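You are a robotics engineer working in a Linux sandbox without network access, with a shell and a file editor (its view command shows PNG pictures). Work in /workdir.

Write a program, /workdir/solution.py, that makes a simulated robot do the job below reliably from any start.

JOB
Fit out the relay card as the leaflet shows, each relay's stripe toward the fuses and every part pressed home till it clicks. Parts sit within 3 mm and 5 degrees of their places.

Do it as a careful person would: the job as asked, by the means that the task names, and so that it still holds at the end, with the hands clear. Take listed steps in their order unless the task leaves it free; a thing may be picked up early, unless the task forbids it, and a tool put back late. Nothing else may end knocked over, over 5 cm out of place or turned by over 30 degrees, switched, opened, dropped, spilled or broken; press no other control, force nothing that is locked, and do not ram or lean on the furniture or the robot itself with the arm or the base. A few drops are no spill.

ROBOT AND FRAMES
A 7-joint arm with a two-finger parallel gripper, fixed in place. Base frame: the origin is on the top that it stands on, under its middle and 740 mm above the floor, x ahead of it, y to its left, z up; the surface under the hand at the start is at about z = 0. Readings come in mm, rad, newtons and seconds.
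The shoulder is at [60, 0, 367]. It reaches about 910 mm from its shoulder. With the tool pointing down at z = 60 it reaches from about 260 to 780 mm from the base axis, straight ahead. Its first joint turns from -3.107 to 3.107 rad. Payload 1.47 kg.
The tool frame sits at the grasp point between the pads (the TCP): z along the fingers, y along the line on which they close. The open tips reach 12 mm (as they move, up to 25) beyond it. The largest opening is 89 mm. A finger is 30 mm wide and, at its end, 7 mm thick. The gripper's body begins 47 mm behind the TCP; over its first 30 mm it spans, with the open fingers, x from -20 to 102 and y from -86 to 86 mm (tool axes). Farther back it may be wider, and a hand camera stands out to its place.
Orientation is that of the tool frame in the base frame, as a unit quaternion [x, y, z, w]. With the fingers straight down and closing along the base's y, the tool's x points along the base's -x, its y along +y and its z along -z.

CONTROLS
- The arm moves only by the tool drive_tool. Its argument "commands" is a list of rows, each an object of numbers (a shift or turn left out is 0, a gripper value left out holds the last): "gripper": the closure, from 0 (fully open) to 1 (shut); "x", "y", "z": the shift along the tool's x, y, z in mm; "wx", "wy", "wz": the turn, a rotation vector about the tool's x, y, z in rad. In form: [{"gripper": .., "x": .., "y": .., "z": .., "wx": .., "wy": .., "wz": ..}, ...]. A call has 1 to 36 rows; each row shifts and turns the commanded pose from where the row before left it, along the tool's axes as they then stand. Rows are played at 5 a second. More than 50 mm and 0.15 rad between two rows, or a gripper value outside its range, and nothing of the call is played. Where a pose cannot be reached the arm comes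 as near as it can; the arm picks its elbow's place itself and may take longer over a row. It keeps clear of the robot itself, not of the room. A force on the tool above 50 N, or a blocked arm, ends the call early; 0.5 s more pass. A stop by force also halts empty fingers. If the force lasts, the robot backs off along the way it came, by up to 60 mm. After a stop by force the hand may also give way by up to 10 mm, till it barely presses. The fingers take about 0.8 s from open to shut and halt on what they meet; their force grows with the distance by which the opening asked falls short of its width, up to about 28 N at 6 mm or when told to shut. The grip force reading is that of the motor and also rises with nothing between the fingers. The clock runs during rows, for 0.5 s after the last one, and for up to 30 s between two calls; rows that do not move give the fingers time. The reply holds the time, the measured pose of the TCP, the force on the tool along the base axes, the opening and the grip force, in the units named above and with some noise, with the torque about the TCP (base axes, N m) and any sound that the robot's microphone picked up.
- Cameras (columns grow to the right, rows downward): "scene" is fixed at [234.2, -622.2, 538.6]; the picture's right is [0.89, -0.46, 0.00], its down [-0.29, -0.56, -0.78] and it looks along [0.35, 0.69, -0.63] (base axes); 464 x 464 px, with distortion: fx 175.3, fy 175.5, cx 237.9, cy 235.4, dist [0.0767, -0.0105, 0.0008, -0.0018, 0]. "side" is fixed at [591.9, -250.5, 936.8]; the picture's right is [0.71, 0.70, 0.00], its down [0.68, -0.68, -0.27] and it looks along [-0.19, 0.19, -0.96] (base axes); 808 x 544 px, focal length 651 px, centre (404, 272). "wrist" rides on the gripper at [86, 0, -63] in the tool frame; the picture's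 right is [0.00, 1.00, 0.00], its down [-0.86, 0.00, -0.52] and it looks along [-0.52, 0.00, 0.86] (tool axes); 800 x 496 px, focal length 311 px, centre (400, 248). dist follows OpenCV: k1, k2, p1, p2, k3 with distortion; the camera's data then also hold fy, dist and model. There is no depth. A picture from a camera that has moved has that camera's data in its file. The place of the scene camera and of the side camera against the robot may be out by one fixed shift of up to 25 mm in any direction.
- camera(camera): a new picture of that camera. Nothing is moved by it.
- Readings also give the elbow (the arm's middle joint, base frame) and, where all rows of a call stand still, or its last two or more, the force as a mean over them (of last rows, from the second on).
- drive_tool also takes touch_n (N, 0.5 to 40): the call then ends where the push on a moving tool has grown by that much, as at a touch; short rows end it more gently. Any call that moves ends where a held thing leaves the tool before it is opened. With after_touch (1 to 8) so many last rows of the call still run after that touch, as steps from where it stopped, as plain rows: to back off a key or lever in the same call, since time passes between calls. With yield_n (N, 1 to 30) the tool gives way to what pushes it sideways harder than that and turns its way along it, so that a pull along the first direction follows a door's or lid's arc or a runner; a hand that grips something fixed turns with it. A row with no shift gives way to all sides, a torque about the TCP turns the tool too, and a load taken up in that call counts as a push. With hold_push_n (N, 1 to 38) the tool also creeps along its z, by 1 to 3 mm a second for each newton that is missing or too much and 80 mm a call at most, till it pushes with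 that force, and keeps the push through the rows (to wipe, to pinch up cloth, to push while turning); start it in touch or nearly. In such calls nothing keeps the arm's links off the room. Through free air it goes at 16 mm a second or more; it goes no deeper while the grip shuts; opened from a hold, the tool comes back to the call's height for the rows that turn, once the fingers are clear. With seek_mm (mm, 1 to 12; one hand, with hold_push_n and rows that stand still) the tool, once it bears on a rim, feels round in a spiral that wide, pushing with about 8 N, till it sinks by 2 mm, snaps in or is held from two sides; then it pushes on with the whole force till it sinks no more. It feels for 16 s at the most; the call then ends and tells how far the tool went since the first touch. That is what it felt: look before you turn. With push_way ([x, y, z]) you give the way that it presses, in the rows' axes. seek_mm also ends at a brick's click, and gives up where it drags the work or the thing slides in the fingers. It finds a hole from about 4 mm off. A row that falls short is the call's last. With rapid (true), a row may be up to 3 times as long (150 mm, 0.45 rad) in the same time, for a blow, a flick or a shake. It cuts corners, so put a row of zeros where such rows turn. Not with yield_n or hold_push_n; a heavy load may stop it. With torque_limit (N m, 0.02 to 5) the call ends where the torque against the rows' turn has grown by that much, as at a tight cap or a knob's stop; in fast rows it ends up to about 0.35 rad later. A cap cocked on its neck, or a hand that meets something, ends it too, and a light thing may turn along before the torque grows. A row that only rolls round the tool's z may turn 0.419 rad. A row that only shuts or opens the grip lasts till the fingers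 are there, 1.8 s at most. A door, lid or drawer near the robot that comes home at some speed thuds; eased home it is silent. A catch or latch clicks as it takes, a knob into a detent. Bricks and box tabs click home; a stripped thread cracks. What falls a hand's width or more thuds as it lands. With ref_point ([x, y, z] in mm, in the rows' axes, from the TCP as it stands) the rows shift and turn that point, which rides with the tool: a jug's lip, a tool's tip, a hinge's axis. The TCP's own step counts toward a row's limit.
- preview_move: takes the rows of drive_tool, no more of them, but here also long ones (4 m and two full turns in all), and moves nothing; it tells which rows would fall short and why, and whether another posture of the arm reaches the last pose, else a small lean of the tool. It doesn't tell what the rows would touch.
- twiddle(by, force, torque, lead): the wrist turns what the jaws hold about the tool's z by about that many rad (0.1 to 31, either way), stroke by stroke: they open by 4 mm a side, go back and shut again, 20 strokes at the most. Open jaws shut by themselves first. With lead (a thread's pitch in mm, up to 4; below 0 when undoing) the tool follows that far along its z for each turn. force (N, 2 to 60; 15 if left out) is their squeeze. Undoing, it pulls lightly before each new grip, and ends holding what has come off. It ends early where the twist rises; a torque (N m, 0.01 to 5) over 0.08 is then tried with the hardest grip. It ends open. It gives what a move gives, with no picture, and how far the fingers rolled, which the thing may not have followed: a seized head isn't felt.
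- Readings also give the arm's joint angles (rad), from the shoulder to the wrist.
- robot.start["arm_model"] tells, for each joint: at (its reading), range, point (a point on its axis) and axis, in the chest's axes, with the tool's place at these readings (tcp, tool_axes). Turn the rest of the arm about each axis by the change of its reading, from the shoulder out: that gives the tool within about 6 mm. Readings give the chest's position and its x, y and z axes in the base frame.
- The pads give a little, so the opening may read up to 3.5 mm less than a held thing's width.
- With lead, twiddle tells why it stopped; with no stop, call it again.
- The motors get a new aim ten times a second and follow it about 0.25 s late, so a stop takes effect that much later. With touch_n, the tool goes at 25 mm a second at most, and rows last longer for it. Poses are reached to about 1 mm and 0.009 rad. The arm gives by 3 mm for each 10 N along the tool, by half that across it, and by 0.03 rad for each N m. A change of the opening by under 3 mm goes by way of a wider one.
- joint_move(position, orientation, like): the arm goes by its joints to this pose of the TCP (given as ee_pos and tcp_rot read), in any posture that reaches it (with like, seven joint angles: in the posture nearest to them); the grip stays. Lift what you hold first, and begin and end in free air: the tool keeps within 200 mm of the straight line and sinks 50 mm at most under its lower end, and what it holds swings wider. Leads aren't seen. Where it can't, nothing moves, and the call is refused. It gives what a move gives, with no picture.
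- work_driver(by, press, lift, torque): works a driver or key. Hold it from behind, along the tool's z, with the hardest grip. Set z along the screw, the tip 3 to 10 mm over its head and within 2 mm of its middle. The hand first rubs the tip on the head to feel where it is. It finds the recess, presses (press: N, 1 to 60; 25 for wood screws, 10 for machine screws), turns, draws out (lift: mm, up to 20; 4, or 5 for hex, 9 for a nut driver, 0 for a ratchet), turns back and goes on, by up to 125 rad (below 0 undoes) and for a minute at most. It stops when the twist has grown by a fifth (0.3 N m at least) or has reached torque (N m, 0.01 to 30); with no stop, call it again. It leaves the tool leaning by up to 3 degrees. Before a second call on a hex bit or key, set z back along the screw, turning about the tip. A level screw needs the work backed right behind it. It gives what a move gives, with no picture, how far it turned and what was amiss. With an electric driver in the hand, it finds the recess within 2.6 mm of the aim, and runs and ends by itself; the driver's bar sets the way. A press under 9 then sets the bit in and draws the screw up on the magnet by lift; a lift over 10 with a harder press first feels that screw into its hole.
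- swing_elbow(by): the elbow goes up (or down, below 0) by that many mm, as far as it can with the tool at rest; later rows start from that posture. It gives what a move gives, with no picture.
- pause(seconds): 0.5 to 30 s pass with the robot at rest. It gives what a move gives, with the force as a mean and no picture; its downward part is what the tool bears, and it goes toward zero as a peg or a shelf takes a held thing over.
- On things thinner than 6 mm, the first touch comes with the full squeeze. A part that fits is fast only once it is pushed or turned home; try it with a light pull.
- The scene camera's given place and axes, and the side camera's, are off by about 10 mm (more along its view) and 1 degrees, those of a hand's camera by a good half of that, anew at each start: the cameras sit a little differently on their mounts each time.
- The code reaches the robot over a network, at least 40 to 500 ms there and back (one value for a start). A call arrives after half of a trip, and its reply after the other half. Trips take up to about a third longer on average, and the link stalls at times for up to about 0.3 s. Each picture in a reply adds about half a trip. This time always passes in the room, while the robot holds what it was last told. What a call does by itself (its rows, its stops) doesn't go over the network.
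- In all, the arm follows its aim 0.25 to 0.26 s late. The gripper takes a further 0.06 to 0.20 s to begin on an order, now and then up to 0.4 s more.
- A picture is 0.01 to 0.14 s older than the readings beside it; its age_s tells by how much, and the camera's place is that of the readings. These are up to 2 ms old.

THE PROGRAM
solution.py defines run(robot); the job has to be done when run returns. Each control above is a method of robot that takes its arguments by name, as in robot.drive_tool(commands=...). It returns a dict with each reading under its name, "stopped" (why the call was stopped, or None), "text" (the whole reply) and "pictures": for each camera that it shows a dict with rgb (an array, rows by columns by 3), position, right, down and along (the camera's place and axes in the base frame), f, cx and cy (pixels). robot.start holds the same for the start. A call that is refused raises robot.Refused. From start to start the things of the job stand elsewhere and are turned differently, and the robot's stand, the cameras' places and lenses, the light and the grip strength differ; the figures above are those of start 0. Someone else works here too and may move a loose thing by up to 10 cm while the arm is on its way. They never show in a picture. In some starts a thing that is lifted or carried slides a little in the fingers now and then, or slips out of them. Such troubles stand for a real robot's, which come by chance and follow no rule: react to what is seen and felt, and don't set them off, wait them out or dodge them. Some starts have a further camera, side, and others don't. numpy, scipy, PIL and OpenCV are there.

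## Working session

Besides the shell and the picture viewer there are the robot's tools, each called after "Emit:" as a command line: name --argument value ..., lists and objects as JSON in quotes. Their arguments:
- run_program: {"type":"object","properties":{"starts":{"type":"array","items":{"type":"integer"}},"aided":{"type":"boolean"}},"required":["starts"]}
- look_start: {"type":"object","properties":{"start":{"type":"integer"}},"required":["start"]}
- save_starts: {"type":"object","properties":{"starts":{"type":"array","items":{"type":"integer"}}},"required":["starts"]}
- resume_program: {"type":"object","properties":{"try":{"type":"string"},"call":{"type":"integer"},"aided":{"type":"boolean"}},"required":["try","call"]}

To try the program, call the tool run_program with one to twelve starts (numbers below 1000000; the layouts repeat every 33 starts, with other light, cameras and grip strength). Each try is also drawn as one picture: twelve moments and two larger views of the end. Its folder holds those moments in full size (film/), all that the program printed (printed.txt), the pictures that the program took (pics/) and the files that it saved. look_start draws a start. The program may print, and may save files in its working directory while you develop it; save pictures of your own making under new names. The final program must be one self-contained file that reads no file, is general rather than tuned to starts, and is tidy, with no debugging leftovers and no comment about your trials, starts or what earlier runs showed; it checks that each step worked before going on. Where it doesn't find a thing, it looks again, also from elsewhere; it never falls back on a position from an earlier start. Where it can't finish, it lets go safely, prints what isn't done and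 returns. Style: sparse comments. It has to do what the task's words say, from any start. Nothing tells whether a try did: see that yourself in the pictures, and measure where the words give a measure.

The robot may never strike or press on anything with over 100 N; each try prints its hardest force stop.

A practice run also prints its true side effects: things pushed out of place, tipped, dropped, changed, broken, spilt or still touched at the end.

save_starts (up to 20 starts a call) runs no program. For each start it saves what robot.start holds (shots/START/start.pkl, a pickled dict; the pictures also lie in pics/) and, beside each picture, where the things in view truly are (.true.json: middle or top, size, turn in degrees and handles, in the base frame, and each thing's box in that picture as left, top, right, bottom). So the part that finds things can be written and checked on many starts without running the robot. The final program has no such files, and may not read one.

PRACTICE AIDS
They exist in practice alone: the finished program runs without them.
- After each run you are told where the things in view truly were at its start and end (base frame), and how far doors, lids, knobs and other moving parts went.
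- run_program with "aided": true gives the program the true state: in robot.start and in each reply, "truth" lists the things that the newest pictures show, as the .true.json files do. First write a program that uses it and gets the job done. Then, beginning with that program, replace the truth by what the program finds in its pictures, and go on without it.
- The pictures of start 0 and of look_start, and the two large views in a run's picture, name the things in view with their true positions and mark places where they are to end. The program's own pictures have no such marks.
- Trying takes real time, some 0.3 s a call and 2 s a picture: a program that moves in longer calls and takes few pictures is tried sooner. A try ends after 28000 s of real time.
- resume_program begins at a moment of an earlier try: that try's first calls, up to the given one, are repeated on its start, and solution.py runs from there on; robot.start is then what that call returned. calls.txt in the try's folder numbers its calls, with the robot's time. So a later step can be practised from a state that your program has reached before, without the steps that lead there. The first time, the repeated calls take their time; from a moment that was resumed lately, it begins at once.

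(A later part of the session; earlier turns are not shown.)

```bash
cd /workdir; ls; ls dev dev/src
```

```text
dev
pics
runs
shots
solution.py
start0
dev:
a.jpg
b.jpg
base0.py
cal.pkl
card.py
data.py
fake.py
fit.txt
fit0.py
fits.pkl
kin0.py
layouts.py
lib.py
m1.py
m2.py
m3.py
m4.py
m5.py
m_side_0.jpg
m_side_1.jpg
m_side_2.jpg
m_wrist_0.jpg
m_wrist_1.jpg
m_wrist_2.jpg
spot.txt
src
t.py
t_board.py
t_cal.py
t_dims.py
t_fit.py
t_ortho.py
t_spot.py
t_tex.py
t_tex2.py
truth.py
x1.pkl
x2.pkl
x3.pkl
x4.pkl

dev/src:
a_geom.py
b_things.py
c_arm.py
d_see.py
d_view0.py
x_collect.py
```

```bash
cd /workdir/dev; cat src/a_geom.py src/b_things.py
```

```text
"""Fits out the relay card: finds each part with the hand camera, picks it up and presses it home."""
import itertools

import cv2
import numpy as np
from scipy.optimize import least_squares
from scipy.spatial.transform import Rotation as Rot

X, Y, Z = EYE = np.eye(3)
CORNERS = np.array(list(itertools.product((-1, 1), repeat=3)))


class Trouble(Exception):
    """A step did not work out."""


# ---------------------------------------------------------------- geometry (mm, rad; poses are 4 x 4)

def unit(v):
    return v / (norm(v)[..., None] + 1e-12)


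def norm(v):
    return np.sqrt((np.asarray(v) ** 2).sum(-1))


def frame(R=EYE, p=(0, 0, 0)):
    R, p = np.asarray(R, float), np.asarray(p, float)
    T = np.zeros(np.broadcast_shapes(R.shape[:-2], p.shape[:-1]) + (4, 4))
    T[..., :3, :3], T[..., :3, 3], T[..., 3, 3] = R, p, 1
    return T


def rot(v):
    v = np.array(v, float)
    return Rot.from_rotvec(v.reshape(-1, 3)).as_matrix().reshape(v.shape + (3,))


def rotvec(T):
    return Rot.from_matrix(T[..., :3, :3].reshape(-1, 3, 3)).as_rotvec().reshape(T.shape[:-2] + (3,))


def flat(x, y, z, yaw):
    x, y, z, yaw = np.broadcast_arrays(x, y, z, yaw)
    return frame(rot(yaw[..., None] * Z), np.stack([x, y, z], -1))


def inv(T):
    R = T[..., :3, :3].swapaxes(-1, -2)
    return frame(R, -(R @ T[..., :3, 3:])[..., 0])


def carry(T, P):
    """Points [n, 3] through one pose or many."""
    return P @ T[..., :3, :3].swapaxes(-1, -2) + T[..., None, :3, 3]


def at(T, p):
    return T[..., :3, :3] @ np.asarray(p, float) + T[..., :3, 3]


def shifted(T, d):
    return frame(T[..., :3, :3], T[..., :3, 3] + d)


def nudged(T, step):
    """T shifted by step[:3] and turned about its origin by step[3:], along the outer axes."""
    return frame(rot(step[..., 3:]) @ T[..., :3, :3], T[..., :3, 3] + step[..., :3])


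def grid(*axes):
    return np.stack(np.meshgrid(*axes, indexing='ij'), -1).reshape(-1, len(axes))


def box(x, y, z):
    """A box as (middle, half size); a single number stands for the range -n..n."""
    lo, hi = np.array([(-v, v) if np.isscalar(v) else sorted(v) for v in (x, y, z)], float).T
    return np.array([(lo + hi) / 2, (hi - lo) / 2])


def block(x, y, wide, long, z):
    return box((x - wide / 2, x + wide / 2), (y - long / 2, y + long / 2), z)


def corners(boxes):
    return np.concatenate([c + CORNERS * h for c, h in boxes])


def distance(P, solids):
    """Signed distance from points to the nearest of the solids, a list of (pose, boxes)."""
    best = np.full(P.shape[:-1], 1e4)
    for T, boxes in solids:
        Q = (P - T[:3, 3]) @ T[:3, :3]
        for c, h in boxes:
            d = np.abs(Q - c) - h
            best = np.minimum(best, norm(np.maximum(d, 0)) + np.minimum(d.max(-1), 0))
    return best


def separation(R, t, a, b):
    """Widest separating gap between a box of half size a and boxes of half size b posed by R, t."""
    A = np.abs(R)
    gap = np.maximum((np.abs(t) - a - A @ b).max(1), (np.abs((t[:, None] @ R)[:, 0]) - b - a @ A).max(1))
    n, m = [1, 2, 0], [2, 0, 1]
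    across = np.abs(t[:, m, None] * R[:, n] - t[:, n, None] * R[:, m])
    across -= a[n, None] * A[:, m] + a[m, None] * A[:, n] + b[n] * A[:, :, m] + b[m] * A[:, :, n]
    length = np.sqrt(np.maximum(1 - R * R, 1e-9))
    return np.maximum(gap, np.where(length > .05, across / length, -1e4).max((1, 2)))


def clearance(poses, boxes, solids, cap=8.):
    """For each pose, the least gap (up to cap) between the boxes riding on it and the solids."""
    best = np.full(len(poses), cap)
    for T, others in solids:
        local = inv(T) @ poses
        R, spread = local[:, :3, :3], np.abs(local[:, :3, :3])
        for c, h in boxes:
            middle, extent = at(local, c), spread @ h
            for oc, oh in others:
                i = np.flatnonzero((np.abs(middle - oc) - extent - oh).max(1) < best)
                if len(i):
                    best[i] = np.minimum(best[i], separation(R[i], middle[i] - oc, oh, h))
    return best


def hidden(P, eye, solids):
    """Whether the solids stand between the points and the eye."""
    out = np.zeros(np.broadcast_shapes(P.shape, eye.shape)[:-1], bool)
    for T, boxes in solids:
        start = (P - T[:3, 3]) @ T[:3, :3]
        step = 1 / ((eye - P) @ T[:3, :3] + 1e-9)
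        for c, h in boxes:
            mid, half = (c - start) * step, np.abs(step) * (h - .2)
            enter, leave = (mid - half).max(-1), (mid + half).min(-1)
            out |= (enter < leave) & (leave > 0) & (enter < 1)
    return out


# ---------------------------------------------------------------- the things

BODY, DARK, METAL, OTHER = range(4)


class Shape:
    """Boxes and flat marks as the camera sees them, sampled along their edges and over their faces."""

    def __init__(self, pieces, step=2., bevel=0.):
        self.pieces = pieces
        self.boxes = [b for b, _ in pieces if b[1].min() > 0]
        self.middle = pieces[0][0][0]
        edges, skin = [], []
        for n, ((c, h), paint) in enumerate(pieces):
            spots = [np.linspace(-s, s, int(2 * s / step) + 2) for s in h]
            spots = [(s[1:] + s[:-1]) / 2 for s in spots]
            sides = [(-1, 1) if h[i] else (np.sign(c[i] - self.middle[i]),) for i in range(3)]
            for i, j, k in (0, 1, 2), (1, 2, 0), (2, 0, 1):
                for a, b in itertools.product(sides[j], sides[k]) if h[i] > 1 else ():
                    u, v = a * EYE[j], b * EYE[k]
                    faces = np.r_[u if h[k] else v, v if h[j] else u]
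                    edges += [np.r_[c + (u + v) * h + s * EYE[i], EYE[i], faces, 2 * h[i] / len(spots[i]), n]
                              for s in spots[i]]
                for a in sides[i] if h[j] * h[k] and paint != OTHER else ():
                    cells = grid(spots[j], spots[k])
                    skin += [np.r_[c + a * h * EYE[i] + s @ EYE[[j, k]], a * EYE[i], 4 * h[j] * h[k] / len(cells), paint]
                             for s in cells]
        edges, skin = np.array(edges), np.reshape(skin, (-1, 8))
        self.edge, self.along, self.face, self.flank = edges[:, :12].reshape(-1, 4, 3).swapaxes(0, 1)
        self.length, self.piece = edges[:, 12], edges[:, 13].astype(int)
        self.bevel = bevel * (self.piece == 0)[:, None]
        marked = distance(skin[:, :3], [(frame(), [b for b, _ in pieces if b[1].min() == 0])]) < .4
        skin = skin[~marked | (skin[:, 7] != BODY)]
        self.skin, self.normal, self.area, self.paint = skin[:, :3], skin[:, 3:6], skin[:, 6], skin[:, 7].astype(int)

    def outline(self, eye):
        """The edge points as they show from eyes [..., 3] in the shape's own frame, and which do show."""
        ray = unit(eye[..., None, :] - self.edge)
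        a, b = (ray * self.face).sum(-1)[..., None], (ray * self.flank).sum(-1)[..., None]
        crease = (a > 0) & (b > 0)
        out = unit(np.where(crease, 1, np.abs(b)) * self.face + np.where(crease, 1, np.abs(a)) * self.flank)
        shown = np.where(crease, np.minimum(a, b), np.maximum(a, b))[..., 0] > .12
        return self.edge + self.bevel * (out - self.face - self.flank), shown


class Kind:
    """A sort of part. Its origin is in the middle of its body, and its legs point down."""

    def __init__(self, size, legs, paint, marks, bevel, symmetric):
        self.half = np.array(size) / 2
        pieces = [(block(0, 0, size[0], size[1], (0, size[2])), BODY)] + [(b, paint) for b in legs] + marks
        pieces = [(b - [self.half * Z, 0 * Z], paint) for b, paint in pieces]
        self.shape, self.rough = Shape(pieces, 1.6, bevel), Shape(pieces[:1], 5, bevel)
        self.boxes = self.shape.boxes
        self.legs = -corners(legs)[:, 2].min()
        self.turns = flat(0, 0, 0, [0, np.pi][:1 + symmetric])
        alike = [R for R in Rot.create_group('O').as_matrix() if norm(np.abs(R) @ self.half - self.half) < 2.5]
        self.alike = frame([R for R in alike if not symmetric or R[:, 0].sum() > 0])


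def terminal(long, poles):
    ys = (np.arange(poles) - (poles - 1) / 2) * 5.08
    marks = [(block(x, y, 0, 3.3, (4.2, 9.2)), DARK) for x in (-7.5, 7.5) for y in ys]
    marks += [(block(0, y, 3.4, 3.4, (18, 18)), METAL) for y in ys]
    return Kind((15, long, 18), [block(0, 0, 10, long - 2.2, (-8, 0))], BODY, marks, .7, True)


def pins(thick, wide, z):
    return [block(x, y, *((wide, thick) if x + y == 16 else (thick, wide)), z) for x in (-8, 8) for y in (-8, 8)]


def blades(thick, wide, z):
    return [block(0, y, thick, wide, z) for y in (-8, 8)]


RELAY = Kind((28, 28, 26), pins(1.1, 6, (-10, 0)), METAL, [(box(12, (-12.8, -7.8), (26, 26)), DARK)], 1.2, False)
FUSE = Kind((9, 29, 21), blades(.6, 8, (-12, 0)), METAL, [], .9, True)
SHORT, LONG = terminal(24, 4), terminal(34, 6)

# Each kind's socket: width, length, height above the table, and its openings.
SOCKETS = {RELAY: (31.5, 31.5, 41, pins(3.8, 8.8, (0, 0))), FUSE: (13.6, 35.7, 41, blades(4, 10.8, (0, 0))),
           SHORT: (16, 28.2, 37, [box(5.4, 11.1, 0)]), LONG: (16, 38.2, 37, [box(5.4, 16.1, 0)])}

# The leaflet's steps, with each part's place on the card: x runs along the rows, y from the fuses to the relays.
STEPS = [('orange relay', RELAY, 'orange', -65, 30), ('blue relay', RELAY, 'blue', 0, 30),
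         ('white relay', RELAY, 'white', 65, 30), ('red fuse', FUSE, 'red', -82, -30),
         ('yellow fuse', FUSE, 'yellow', -46, -30), ('green fuse', FUSE, 'green', -10, -30),
         ('short terminal block', SHORT, 'grey', 34, -30), ('long terminal block', LONG, 'green', 78, -30)]


def socket(kind, x, y):
    wide, long, top, openings = SOCKETS[kind]
    return [block(x, y, wide, long, (27, top))] + [b + [(x, y, top), 0 * Z] for b in openings]


def fixture(boxes, step):
    return Shape([(b, OTHER) for b in boxes], step)


CARD = fixture([block(0, -.55, 225, 134.9, (10, 18.7)), block(0, -.6, 210, 120.1, (25.7, 26.9))]
               + [b for _, kind, _, x, y in STEPS for b in socket(kind, x, y)], 3.5)
BOARD = fixture([block(0, 34.5, 640, 280, (0, 9))] + [block(x, -34, 24, 44, (9, 23)) for x in (160, 215, 270)], 6)
SLOPE = frame(rot(-.535 * X))
LEAFLET = fixture([box(210, (0, 1), (0, 303))] + [box((x, x + 100), 0, (12, 143)) for x in range(-200, 200, 100)], 6)
```

```bash
cd /workdir/dev; cat src/c_arm.py src/x_collect.py
```

```text
# ---------------------------------------------------------------- the arm

OPEN = 88.7
SAFE = 105
BASE = [(frame(), [box((-175, 141), (-132, 217), (66, 101)), box((-140, 100), (-95, 180), (0, 70)),
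                   block(60, 0, 140, 140, (100, 440)), block(-110, 173, 110, 110, (100, 1200))])]


def reach(gap):
    """How far the finger tips stand beyond the TCP."""
    return np.sqrt(55 ** 2 - (gap / 2 - 8.5) ** 2) - 30


def fingers(gap, shut=None):
    """The fingers' boxes in the tool frame, with the room they sweep as they shut."""
    shut = gap if shut is None else shut
    tip, back = max(reach(gap), reach(shut)), min(reach(gap), reach(shut))
    steps = ((7, back - 7, tip), (13, back - 24, tip - 6.5), (22, back - 42, tip - 23), (34, back - 72, tip - 40))
    return [box(15, (s * gap / 2, s * (gap / 2 + t)), (a, b)) for s in (-1, 1) for t, a, b in steps]


def palm(gap):
    wide = max(52, gap / 2 + 42)
    return [box(21, wide, (-80, -45)), box(39, wide, (-160, -76)), box((20, 108), 27, (-115, -40))]


class Kinematics:
    LINKS = np.array([110, 75, 65, 65, 65, 75, 50, 50, 50])

    def __init__(self, start):
        model = start['arm_model']
        chest = frame(np.array(start['chest axes']).T, start['chest position'])
        self.rest = np.array(model['at'])
        self.low, self.high = np.array(model['range']).T + [[.1], [-.1]]
        self.high[3] -= .15
        self.point = carry(chest, np.array(model['point']))
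        self.axis = unit(np.array(model['axis']) @ chest[:3, :3].T)
        self.tool = chest @ frame(Rot.from_matrix(np.array(model['tool_axes']).T).as_matrix(), model['tcp'])

    def forward(self, q):
        """Tool poses, joint points and Jacobians for rows of joint angles."""
        R, t, points, axes = np.tile(EYE, (len(q), 1, 1)), np.zeros((len(q), 3)), [], []
        for p, a, d in zip(self.point, self.axis, (q - self.rest).T[..., None, None]):
            points.append(R @ p + t)
            axes.append(R @ a)
            K = np.cross(EYE, a)
            R = R @ (EYE + np.sin(d) * K + (1 - np.cos(d)) * (K @ K))
            t = points[-1] - R @ p
        T, points, axes = frame(R, t) @ self.tool, np.stack(points, 1), np.stack(axes, 1)
        J = np.concatenate([np.cross(axes, T[:, None, :3, 3] - points) / 300, axes], 2)
        return T, points, J.swapaxes(1, 2)

    def follow(self, goals, q, rounds=12, relax=0):
        """Joint angles near q that reach the goals, and whether they do so away from singular postures."""
        for i in range(rounds + 1):
            T, _, J = self.forward(q)
            miss = np.hstack([(goals - T)[:, :3, 3] / 300, rotvec(goals @ inv(T))])
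            JJ = J @ J.swapaxes(1, 2)
            if i == rounds:
                return q, (norm(miss) < .004) & (np.linalg.eigvalsh(JJ)[:, 0] > .06 ** 2)
            drift = np.zeros_like(q)
            if i < relax:
                drift = .3 * (np.clip(q, self.low + .3, self.high - .3) - q)
                drift[:, 2] -= .25 * q[:, 2]
            rest = miss[..., None] - J @ drift[..., None]
            step = drift + (J.swapaxes(1, 2) @ np.linalg.solve(JJ + 2e-3 * np.eye(6), rest))[..., 0]
            q = np.clip(q + step / np.maximum(1, 2 * np.abs(step).max(1, keepdims=True)), self.low, self.high)

    def room(self, q, solids):
        """Gap between the arm's links and the solids."""
        T, P, _ = self.forward(q)
        balls = [P[:, 3] + s * (P[:, 5] - P[:, 3]) for s in np.linspace(0, 1, 6)]
        balls += [at(T, -d * Z) for d in (170, 210, 255)]
        gaps = distance(np.stack(balls, 1), solids) - self.LINKS
        return gaps[:, 1:].min(1)

    def solve(self, goals, solids):
        """The most natural posture for each goal and its cost, which is infinite out of reach."""
        wrists = grid([-1.2, 1.2], [.9], [-2.1, 0, 2.1])
        n, goals = len(wrists), np.repeat(goals, len(wrists), 0)
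        centre = at(goals, -200 * Z) - self.point[0]
        q = np.zeros((len(goals), 7))
        q[:, 0], q[:, 1], q[:, 3] = np.arctan2(centre[:, 1], centre[:, 0]), .3, 2
        q[:, 4:] = np.tile(wrists, (len(goals) // n, 1))
        q, ok = self.follow(goals, q, 28, 20)
        cramped = np.maximum(0, .35 - np.minimum(q - self.low, self.high - q)).sum(1)
        cost = 1.5 * np.abs(q[:, 2]) + .3 * np.abs(q[:, 4]) + 6 * cramped + 2 * np.maximum(0, 1 - q[:, 3])
        cost = np.where(ok & (self.room(q, solids) > 5), cost, np.inf).reshape(-1, n)
        return q.reshape(-1, n, 7)[np.arange(len(cost)), cost.argmin(1)], cost.min(1)


class Arm:
    """Moves the tool and keeps track of the commanded pose, on which the rows of drive_tool build."""

    def __init__(self, robot):
        self.robot, self.now = robot, robot.start
        self.kin = Kinematics(robot.start)
        self.aim = self.pose
        self.load = []
        self.clicked = False

    @property
    def pose(self):
        return frame(Rot.from_quat(self.now['tcp_rot']).as_matrix(), self.now['ee_pos'])

    @property
    def q(self):
        return np.array(self.now['joint angles'])

    @property
    def gap(self):
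        return self.now['finger_gap']

    @property
    def force(self):
        return np.array(self.now.get('mean force', self.now['contact_force']))

    @property
    def boxes(self):
        return fingers(self.gap) + palm(self.gap) + self.load

    def call(self, name, **args):
        self.now = getattr(self.robot, name)(**args)
        self.clicked |= 'snap' in str(self.now.get('heard'))
        return self.now['stopped']

    def line(self, goal, step=40., gap=None, still=0, **guard):
        """Goes straight to the goal; returns why it stopped short, if it did."""
        start = self.aim
        shift, turn = (goal - start)[:3, 3], rotvec(inv(start) @ goal)
        n = int(np.ceil(max(norm(shift) / step, norm(turn) / .14, 1)))
        rows = [dict(zip(('x', 'y', 'z', 'wx', 'wy', 'wz'), map(float, np.r_[shift @ R, turn] / n)))
                for R in start[:3, :3] @ rot(np.arange(n)[:, None] / n * turn)]
        if gap is not None:
            rows[0]['gripper'] = float(np.clip(1 - gap / OPEN, 0, 1))
        rows += [{'x': 0.}] * still
        for i in range(0, len(rows), 36):
            stopped = self.call('drive_tool', commands=rows[i:i + 36], **guard)
            if stopped:
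                self.aim = self.pose
                if "row's line" in stopped:
                    done = np.clip((self.aim - start)[:3, 3] @ shift / (shift @ shift + 1e-9), 0, 1)
                    self.aim = frame(start[:3, :3] @ rot(done * turn), start[:3, 3] + done * shift)
                return stopped
        self.aim = goal
        return None

    def grip(self, gap):
        return self.line(self.aim, gap=gap, still=4)

    def raised(self, T, height=SAFE):
        return shifted(T, Z * max(0, height - carry(T, corners(self.boxes))[:, 2].min()))

    def route(self, start, end, solids):
        """Joint waypoints from start to end that keep clear of the solids."""
        def gaps(q):
            return np.minimum(clearance(self.kin.forward(q)[0], self.boxes, solids, 25.), self.kin.room(q, solids))

        need = min(20, gaps(np.array([start, end])).min() - 1.5)
        rng = np.random.default_rng(0)
        middle = (start + end) / 2
        vias = middle + rng.normal(size=(150, 7)) * [.3, .4, .1, .4, .4, .4, .5] * rng.random((150, 1)) * 1.6
        vias = np.clip(np.vstack([middle, vias[np.argsort(norm(vias - middle))]]), self.kin.low, self.kin.high)
        for via in [middle] + list(vias[gaps(vias) > need]):
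            if gaps(np.vstack([np.linspace(start, via, 25), np.linspace(via, end, 25)])).min() > need:
                way = []
                for a, b in [(start, end)] if via is middle else [(start, via), (via, end)]:
                    n = int(np.ceil((np.abs(b - a) / [.9, 1, 1, 1.2, 1.8, 1.8, 3]).max() + 1e-6))
                    way += list(np.linspace(a, b, n + 1)[1:])
                return way
        raise Trouble('no free way')

    def travel(self, goal, q, solids):
        """Lifts the hand over the work, swings it across by its joints and lowers it to the goal."""
        for _ in range(2):
            if self.raised(self.aim, SAFE - 3)[2, 3] > self.aim[2, 3]:
                self.line(self.raised(self.aim), 25)
        top = self.raised(goal)
        q = self.kin.follow(top[None], q[None])[0][0]
        way = self.route(self.q, q, solids + [(frame(), [box(2000, 2000, (-50, 62))])])
        for T, q in zip(list(self.kin.forward(np.array(way))[0][:-1]) + [top], way):
            try:
                stopped = self.call('joint_move', position=T[:3, 3].tolist(), like=q.tolist(),
                                    orientation=Rot.from_matrix(T[:3, :3]).as_quat().tolist())
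            except self.robot.Refused:
                raise Trouble('the arm cannot swing there')
            self.aim = self.pose if stopped else T
            if stopped:
                raise Trouble(stopped)
        stopped = self.line(goal, 20, still=2)
        if stopped:
            raise Trouble(stopped)


import pickle, time
class Job:
    def __init__(self, robot):
        self.robot, self.arm = robot, Arm(robot)
        self.mount = inv(self.arm.pose) @ View(robot.start['pictures']['wrist']).pose
        self.log = []
        self.truth = {}
        self.slack = 80

    def solids(self):
        s = self.slack
        return BASE + [(self.card, [box(2000, 2000, (-50, 0)), box(2000, (410 - s, 900), (0, 2000)), box(2000, (150 - s, 900), (680, 2000)),
                                    box((-420, 420), (-230, 230), (0, 48))]),
                       (self.card @ frame(rot(-.53 * X), (0, 193 - s, 0)), [box(310 + s, (0, 200), (0, 315))])]

    def snap(self, tag):
        r = self.robot.camera(camera='wrist')
        self.truth.update({t['name']: t for t in r.get('truth', [])})
        self.log.append(dict(tag=tag, picture=r['pictures']['wrist'], now={k: v for k, v in self.arm.now.items() if k != 'truth'}, truth=r.get('truth')))
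        return View(r['pictures']['wrist'])

    def look(self, tag, target, span, earlier=(), lean=.5, roll=0):
        tilt, side, heading, far = grid([.15, .4, .6, .85], np.arange(12) * np.pi / 6, np.arange(8) * np.pi / 4 + .2, [1, 1.35]).T
        along = -np.stack([np.sin(tilt) * np.cos(side), np.sin(tilt) * np.sin(side), np.cos(tilt)], 1)
        right = unit(np.cross(rot(heading[:, None] * Z)[:, :, 0], along))
        eyes = frame(np.stack([right, np.cross(along, right), along], -1), target - span * far[:, None] * along)
        hands, solids = eyes @ inv(self.mount), self.solids()
        cost = 4 * (tilt - lean) ** 2 + 1.5 * (1 + hands[:, 2, 2]) + 4 * (far - 1)
        for v in earlier:
            apart = norm(along - unit(target - v.eye))
            cost += 3 * np.exp(-(apart / .6) ** 2) + 6 * np.exp(-(apart / .3) ** 2)
            cost += roll * np.exp(-norm(rotvec(eyes @ inv(v.pose))) ** 2)
        ok = (hands[:, 2, 2] < -.4) & (clearance(hands, self.arm.boxes, solids, 20.) >= 20)
        ok &= ~hidden(target, eyes[:, :3, 3], BASE)
        hands, cost = hands[ok], cost[ok]
        if not len(hands):
            raise Trouble('nowhere to look from')
        q, effort = self.arm.kin.solve(hands, solids)
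        cost += effort + (.05 if roll else .3) * norm(q - self.arm.q)
        for i in np.argsort(cost)[:min(4, np.isfinite(cost).sum())]:
            try:
                self.arm.travel(hands[i], q[i], solids)
                e = inv(hands[i]) @ self.arm.pose
                if 0: print(tag, 'cost %.1f' % cost[i], 'err', e[:3, 3].round(1), 'dq', np.abs(q[i] - self.arm.q).max().round(2), 't', self.arm.now['time_s'])
                return self.snap(tag)
            except Trouble as why:
                print('TROUBLE', why)
        raise Trouble('nowhere to look from')

    def looks(self, tag, target, span, n, **k):
        views = []
        for _ in range(n):
            views.append(self.look(tag, target, span, views, **k))
        return views


def run(robot):
    j = Job(robot);t0=time.time()
    try:
        j.card, _ = find_board([View(robot.start['pictures']['scene'])])
        v = j.look('over', at(j.card, (0, 0, 20)), 440, lean=.15)
        j.card, s = find_board([v]);j.slack = 15
        j.looks('card', at(j.card, (0, 0, 30)), 230, 5, roll=3)
        for x in (-260, 0, 260):
            j.looks('survey', at(j.card, (x, 0, 15)), 370, 2, lean=.25)
        for name in ('orange relay', 'blue relay', 'white relay', 'red fuse', 'yellow fuse', 'green fuse', 'short terminal block', 'long terminal block'):
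            try:
                j.looks(name, np.array(j.truth[name]['centre']), 185, 3)
            except (Trouble, KeyError) as why:
                print('FAILED', name, why)
    finally:
        for l in j.log: l['picture']['rgb'] = cv2.imencode('.png', l['picture']['rgb'])[1]
        pickle.dump(dict(log=j.log, start=robot.start), open('log.pkl', 'wb'))
        print('done', len(j.log), time.time() - t0)
```

```bash
cd /workdir/dev; cat src/d_see.py
```

```text
# ---------------------------------------------------------------- seeing

# Hue, its tolerance and the least saturation of the coloured parts.
HUES = {'orange': (23, 11, .55), 'blue': (224, 13, .42), 'red': (358, 13, .25), 'yellow': (48, 9, .45),
        'green': (133, 20, .28)}


def sample(image, uv, how=cv2.INTER_LINEAR):
    """The image at the pixel positions; zero outside it."""
    spots = np.clip(uv, -9, 9999).astype(np.float32).reshape(-1, 2)
    rows = np.resize(spots, (len(spots) // 512 + 1, 512, 2))
    values = cv2.remap(image, rows, None, how).reshape((-1,) + image.shape[2:])
    return values[:len(spots)].reshape(uv.shape[:-1] + image.shape[2:])


def blur(image, sigma):
    return cv2.GaussianBlur(image.astype(np.float32), (0, 0), sigma)


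def whiteness(rgb):
    """The colour cast, from the brighter and paler pixels."""
    px = rgb[::4, ::4].reshape(-1, 3) + 1.
    px = px[(px.min(1) >= np.percentile(px.min(1), 60)) & (px.max(1) <= max(250, np.percentile(px.max(1), 80)))]
    return np.median(px / px.mean(1, keepdims=True), 0)


class View:
    """A picture with its camera, and the hand's pose and opening if the camera rides on it."""

    def __init__(self, picture, white=None):
        self.white = whiteness(picture['rgb']) if white is None else white
        self.rgb = blur(picture['rgb'] / self.white, .6)
        axes = Rot.from_matrix(np.array([picture['right'], picture['down'], picture['along']]).T).as_matrix()
        self.pose = frame(axes, picture['position'])
        self.f = np.array([picture['f'], picture.get('fy', picture['f'])])
        self.centre = np.array([picture['cx'], picture['cy']]) - .5
        self.bend = picture.get('dist', (0, 0))[:2]
        self.hand, self.blinds, self.maps = None, [], {}

    @property
    def eye(self):
        return self.pose[:3, 3]

    def project(self, P):
        Q = (P - self.eye) @ self.pose[:3, :3]
        u = Q[..., :2] / np.maximum(Q[..., 2:], 1e-3)
        if any(self.bend):
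            r = np.minimum((u * u).sum(-1, keepdims=True), 4)
            u = u * (1 + self.bend[0] * r + self.bend[1] * r * r)
        return u * self.f + self.centre

    def shows(self, P, solids=(), border=5):
        uv = self.project(P)
        inside = ((uv > border) & (uv < np.array(self.rgb.shape[1::-1]) - 1 - border)).all(-1)
        return inside & ~hidden(P, self.eye, self.blinds + list(solids))

    def free(self, solids):
        """A mask of the pixels in which neither the fingers nor the solids hide the table."""
        h, w = self.rgb.shape[:2]
        uv = grid(np.arange(2, h, 5), np.arange(2, w, 5))[:, ::-1]
        rays = np.c_[(uv - self.centre) / self.f, np.ones(len(uv))] @ self.pose[:3, :3].T
        ground = self.eye + rays * (10 - self.eye[2]) / np.minimum(rays[:, 2:], -.05)
        free = ~hidden(ground, self.eye, self.blinds + solids).reshape(len(range(2, h, 5)), -1)
        return cv2.erode(cv2.resize(free.astype(np.float32), (w, h)), np.ones((5, 5)))

    def lines(self, sigma):
        """Thin edges as vectors of twice their direction, spread out by sigma."""
        if 0 not in self.maps:
            tone = np.sqrt(self.rgb + 4)
            gx, gy = (cv2.Sobel(tone, cv2.CV_32F, *d, scale=1 / 8) for d in ((1, 0), (0, 1)))
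            twice = np.dstack([(gx * gx - gy * gy).sum(2), 2 * (gx * gy).sum(2)])
            size, way = np.sqrt(norm(twice)), np.arctan2(twice[..., 1], twice[..., 0]) / 2
            dx, dy = ((1000 * size * f(way)).astype(np.int16) for f in (np.cos, np.sin))
            thin = cv2.Canny(dx, dy, 60, 110, L2gradient=True) > 0
            self.maps[0] = unit(twice) * (thin * np.minimum(size / .35, 1))[..., None]
        if sigma not in self.maps:
            self.maps[sigma] = blur(self.maps[0] * 2.5 * sigma, sigma)
        return self.maps[sigma]

    def paints(self, colour):
        """How far each pixel looks like the part's body, a dark mark or metal, from -1 to 1."""
        if colour not in self.maps:
            hue, _, value = cv2.cvtColor(self.rgb, cv2.COLOR_RGB2HSV).transpose(2, 0, 1)
            rich = (value - self.rgb.min(2)) / (value + 8)
            pale = (.17 - rich) * 14
            if colour in HUES:
                middle, wide, least = HUES[colour]
                body = np.minimum(3 - 3 * np.abs((hue - middle + 180) % 360 - 180) / wide, (rich - least) * 10)
            else:
                body = np.minimum(np.minimum(pale, (value - 35) / 15), self.odd() * 1.3 - .3)
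            around = cv2.dilate(blur(value, 1.5), np.ones((9, 9)))
            dark = np.minimum((.6 - value / (around + 1)) * 6, (110 - value) / 20)
            brass = np.minimum(3 - np.abs(hue - 42) / 5, (rich - .45) * 8)
            metal = np.maximum(brass, np.minimum(pale, self.odd() * 1.3 - .3))
            self.maps[colour] = np.clip(np.dstack([body, dark, metal]), -1, 1).astype(np.float32)
        return self.maps[colour]

    def odd(self):
        """How far each pixel differs from its surroundings, from 0 to 1."""
        if 'odd' not in self.maps:
            small = np.clip(self.rgb[::4, ::4], 0, 255).astype(np.uint8)
            ground = cv2.resize(cv2.medianBlur(small, 27), self.rgb.shape[1::-1])
            self.maps['odd'] = np.minimum(norm(np.log((self.rgb + 10) / (ground + 10.))) / .3, 1)
        return self.maps['odd']


def rate(shape, poses, views, sigma, colour=None, solids=None):
    """How well each pose explains the views' edges and colours; about 1 for each when it does fully."""
    total = np.zeros(len(poses))
    for v in views:
        eye = at(inv(poses), v.eye)
        P, shown = shape.outline(eye)
        uv = v.project(carry(poses, P))
        if solids is not None:
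            shown &= ~hidden(P, eye[:, None], [(frame(), shape.boxes)]) & v.shows(carry(poses, P), solids)
        way = v.project(carry(poses, P + shape.along)) - uv
        weight = shown * norm(way) * shape.length
        tx, ty = np.moveaxis(unit(way), -1, 0)
        match = (sample(v.lines(sigma), uv) * np.stack([ty * ty - tx * tx, -2 * tx * ty], -1)).sum(-1)
        total += (weight * np.minimum(match, 1)).sum(1) / (weight.sum(1) + 20)
        if colour:
            weight = shape.area * np.maximum(0, (unit(eye[:, None] - shape.skin) * shape.normal).sum(-1))
            usual, P = shape.area.sum() / 4, carry(poses, shape.skin)
            if solids is not None:
                weight *= ~hidden(shape.skin, eye[:, None], [(frame(), shape.boxes)]) & v.shows(P, solids)
            match = sample(v.paints(colour), v.project(P))[:, np.arange(len(shape.paint)), shape.paint]
            total += (weight * match * np.where(shape.paint == DARK, 3, 1)).sum(1) / usual
    return total / max(len(views), 1)


def climb(poses, score, spread, rounds=8, tries=16, shrink=.78):
    """Improves each pose by random steps; returns the poses, best first, with their scores."""
    rng, n = np.random.default_rng(1), len(poses)
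    for i in range(rounds):
        steps = rng.normal(size=(n, tries, 6)) * spread * shrink ** i * (rng.random((n, tries, 6)) < .6)
        steps[:, 0] = 0
        trial = nudged(poses[:, None], steps)
        scores = score(trial.reshape(-1, 4, 4)).reshape(n, tries)
        poses = trial[np.arange(n), scores.argmax(1)]
    order = np.argsort(-scores.max(1))
    return poses[order], scores.max(1)[order]


def measure(shape, T, view, radius, shown):
    """Finds the shape's edges in the view, to a fraction of a pixel.

    Returns the edge points, the gradient of their miss in space, the miss in pixels and a weight.
    """
    P, facing = shape.outline(at(inv(T), view.eye))
    P, along = carry(T, P)[shown & facing], shape.along[shown & facing] @ T[:3, :3].T
    uv = view.project(P)
    way = unit(view.project(P + along) - uv)
    normal, s = way[:, ::-1] * [-1, 1], np.arange(-radius - 1, radius + 1.01, .5)
    across = uv[:, None] + normal[:, None] * s[:, None]
    profile = sum(sample(view.rgb, across + k * way[:, None], cv2.INTER_CUBIC) for k in (-1.3, 0, 1.3)) / 3
    slope, s = norm(profile[:, 2:] - profile[:, :-2]), s[2:-2]
    a, b, c = slope[:, :-2], slope[:, 1:-1], slope[:, 2:]
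    merit = ((b >= a) & (b > c) & (b > 3)) * np.minimum(b, 35) * np.exp(-(s / radius) ** 2)
    best = np.arange(len(P)), merit.argmax(1)
    miss = (s + .25 * (a - c) / np.minimum(a - 2 * b + c, -1e-6))[best]
    depth = (P - view.eye) @ view.pose[:3, 2]
    pull = np.c_[normal * view.f, -(normal * (uv - view.centre)).sum(1)] @ view.pose[:3, :3].T / depth[:, None]
    return P, pull, miss, (merit[best] > 0) * np.minimum(b[best] / 15, 1)


def in_sight(shape, T, view, solids):
    return view.shows(carry(T, shape.edge), list(solids) + [(T, shape.boxes)])


def refine(shape, T, views, solids=(), radii=(4, 3, 2, 2, 1.5, 1.5), slack=(9, 9, 9, .3, .3, .3), axes=EYE):
    """Fits the pose to the edges; slack is how far it may well be from T, along and about the axes."""
    shown, first = [in_sight(shape, T, v, solids) for v in views], T
    turn = np.kron(np.eye(2), axes)
    prior = turn @ np.diag(np.array(slack, float) ** -2) @ turn.T
    for radius in radii:
        found = [measure(shape, T, v, radius, s) for v, s in zip(views, shown)]
        P, pull, miss, weight = map(np.concatenate, zip(*found))
        J = np.c_[pull, np.cross(P - T[:3, 3], pull)]
        gone, step = np.r_[(T - first)[:3, 3], rotvec(T @ inv(first))], np.zeros(6)
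        for _ in range(4):
            A = J.T * weight / (1 + ((miss - J @ step) * 4 / radius) ** 2)
            step = np.linalg.solve(A @ J + prior, A @ miss - prior @ gone)
        T = nudged(T, step)
    return T


def search(kind, colour, guess, views, solids, spread=3.):
    """The pose of a part near the guessed place, its rating, and that of the best different pose."""
    rng, n = np.random.default_rng(2), 1500
    rests = rot([0 * Z, X * np.pi / 2, Y * np.pi / 2])[rng.integers(3, size=n)]
    tilts = rng.normal(size=(n, 3)) * [1, 1, 0] * rng.choice([0, 0, .2, .6], (n, 1))
    tries = frame(rot(tilts) @ rot(rng.random((n, 1)) * np.pi * Z) @ rests, guess + rng.normal(size=(n, 3)) * spread)
    grain = min(3., round(3 * views[0].f[0] / norm(views[0].eye - guess)) / 2 + .5)
    tries = tries[np.argsort(-rate(kind.rough, tries, views, grain, colour))[:20]]
    tries = climb(tries, lambda T: rate(kind.rough, T, views, grain, colour), [2.5] * 3 + [.2] * 3, 6, 12)[0]
    tries = climb(tries[:8], lambda T: rate(kind.rough, T, views, 1.2, colour), [1] * 3 + [.08] * 3, 5, 12)[0]
    bodies = []
    for T in tries:
        if len(bodies) < 3 and all(mismatch(T @ kind.turns[:, None] @ kind.alike, B).min() > 4 for B in bodies):
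            bodies.append(T)
    solids = nearby(solids, guess)
    tries = np.concatenate([T @ kind.alike for T in bodies])
    tries = tries[np.argsort(-rate(kind.shape, tries, views, 1.5, colour, solids))[:5]]
    tries = np.array([refine(kind.shape, T, views, solids, (3, 2, 2, 1.5, 1.5)) for T in tries])
    scores = judge(kind, colour, tries, views, solids)
    best = tries[scores.argmax()]
    return best, scores.max(), scores[mismatch(tries[:, None] @ kind.turns, best).min(1) > 8].max(initial=0)


def judge(kind, colour, poses, views, solids):
    """The rating of each pose, less a share if the part would hover or be sunk in something."""
    gap = clearance(poses, kind.boxes, solids)
    return rate(kind.shape, poses, views, 1., colour, solids) - np.maximum(0, np.maximum(-gap - 1.5, gap / 2 - 1)) / 10


def mismatch(A, B):
    """How far apart two poses of a part are, a turn counted at 15 mm from its middle."""
    return norm((A - B)[..., :3, 3]) + 15 * norm(rotvec(A @ inv(B)))


def nearby(solids, place, within=70):
    """Those boxes of the solids that come near the place."""
    kept = [(T, [b for b in boxes if distance(place, [(T, [b])]) < within]) for T, boxes in solids]
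    return [s for s in kept if s[1]]


def calibrate(card, mount, views, solids):
    """The card's pose and the camera's true mount, from views in which the hand is turned differently."""
    marks, seen = corners(CARD.boxes[:3]), []
    for v in views:
        steps = grid(*[np.arange(-18, 19, 6)] * 2, [-9, 0, 9], [0], [0], [-.03, 0, .03])
        tries = nudged(card, steps)
        tries = tries[np.argsort(-rate(CARD, tries, [v], 3.))[:6]]
        T = climb(tries, lambda T: rate(CARD, T, [v], 1.5), [3, 3, 4, .02, .02, .02])[0][0]
        seen.append(carry(inv(v.pose) @ refine(CARD, T, [v], solids), marks))

    def apart(x):
        return np.ravel([carry(v.hand @ mount @ nudged(frame(), x[6:]), s) - carry(nudged(card, x[:6]), marks)
                         for v, s in zip(views, seen)])

    x = least_squares(apart, np.zeros(12), loss='cauchy', x_scale=[50, 50, 50, 1, 1, 1] * 2).x
    card, mount = flat(*nudged(card, x[:6])[:3, 3], rotvec(nudged(card, x[:6]))[2]), mount @ nudged(frame(), x[6:])
    damping = np.diag([1, 1, 1, 1e12, 1e12, 1] + [1] * 6) * .01
    for radius in 4, 3, 2, 2, 1.5, 1.5, 1.5:
        rows = []
        for v in views:
            v.pose = v.hand @ mount
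            P, pull, miss, weight = measure(CARD, card, v, radius, in_sight(CARD, card, v, solids))
            R = v.pose[:3, :3]
            rows.append(np.c_[pull, np.cross(P - card[:3, 3], pull), -pull @ R, -np.cross(P - v.eye, pull) @ R, miss, weight])
        rows = np.vstack(rows)
        J, miss, weight, step = rows[:, :12], rows[:, 12], rows[:, 13], np.zeros(12)
        for _ in range(4):
            A = J.T * weight / (1 + ((miss - J @ step) * 4 / radius) ** 2)
            step = np.linalg.solve(A @ J + damping, A @ miss)
        card, mount = nudged(card, step[:6]), mount @ nudged(frame(), step[6:])
    return card, mount, np.median(np.abs(miss[weight > 0]))


def find_leaflet(card, views):
    """The leaflet's pose, by its outline and its ruled lines, and how well that fits."""
    x, y = grid(np.arange(-150, 151, 4), np.arange(170, 240, 4)).T
    tries = card @ flat(x, y, 0, 0) @ SLOPE
    tries = tries[np.argsort(-rate(LEAFLET, tries, views, 3.))[:8]]
    tries, scores = climb(tries, lambda T: rate(LEAFLET, T, views, 1.5), [3, 3, 0, 0, 0, .02])
    return tries[0], scores[0]


def spot(colour, views, places, solids, most=3):
    """The likeliest of the places [heights, rows, columns, 3] for a part of this colour, best first."""
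    votes, weights = 0, .4
    for v in views:
        free = v.free(solids)
        like = np.maximum(v.paints(colour)[..., 0], 0)
        if colour not in HUES:
            lines = v.lines(0) * free[..., None]
            like = np.minimum(like * 2, 1) * np.minimum((blur(norm(lines), 4) - norm(blur(lines, 4))) / .07, 1)
        seen = sample(np.dstack([like * free, free]), v.project(places))
        seen = np.array([blur(layer, 1.6) for layer in seen])
        votes, weights = votes + seen[..., 0], weights + seen[..., 1]
    votes, found = votes / weights, []
    while len(found) < most and votes.max() > .1:
        found.append(places[np.unravel_index(votes.argmax(), votes.shape)])
        votes[norm((places - found[-1])[..., :2]) < 26] = 0
    return found


def find_board(views):
    """Where the blue board with the card on it lies, roughly, and how well that fits (up to 1)."""
    cell, n = 6, 400
    ground = (grid(np.arange(n), np.arange(n), [n / 2 + 2]) - n / 2) * cell
    blue = 0
    for v in views:
        r, g, b = np.log(v.rgb + 8).transpose(2, 0, 1)
        score = np.where(b - g > .36, -1, np.clip(np.minimum((b - r - .17) * 10, (b - g + .02) * 20), -1, 1))
        blue = blue + sample(score.astype(np.float32), v.project(ground)).reshape(n, n) / len(views)
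    spots = (grid(np.arange(141), np.arange(141), [70]) - 70) * cell
    best = None, -1
    for yaw in np.radians(np.arange(0, 360, 3)):
        x, y, _ = (spots @ rot(yaw * Z)).T
        mask = np.where((abs(x) < 312) & (abs(y - 35) < 132), 1., -1. * (abs(x) < 350) * (abs(y - 35) < 170))
        mask[(abs(x) < 113) & (abs(y) < 68)] = -1.5
        fit = cv2.matchTemplate(blue, (mask / np.abs(mask).sum()).reshape(141, 141).astype(np.float32), cv2.TM_CCORR)
        i, j = np.unravel_index(fit.argmax(), fit.shape)
        if fit[i, j] > best[1]:
            best = flat((i + 70 - n / 2) * cell, (j + 70 - n / 2) * cell, 0, yaw), fit[i, j]
    return best
```

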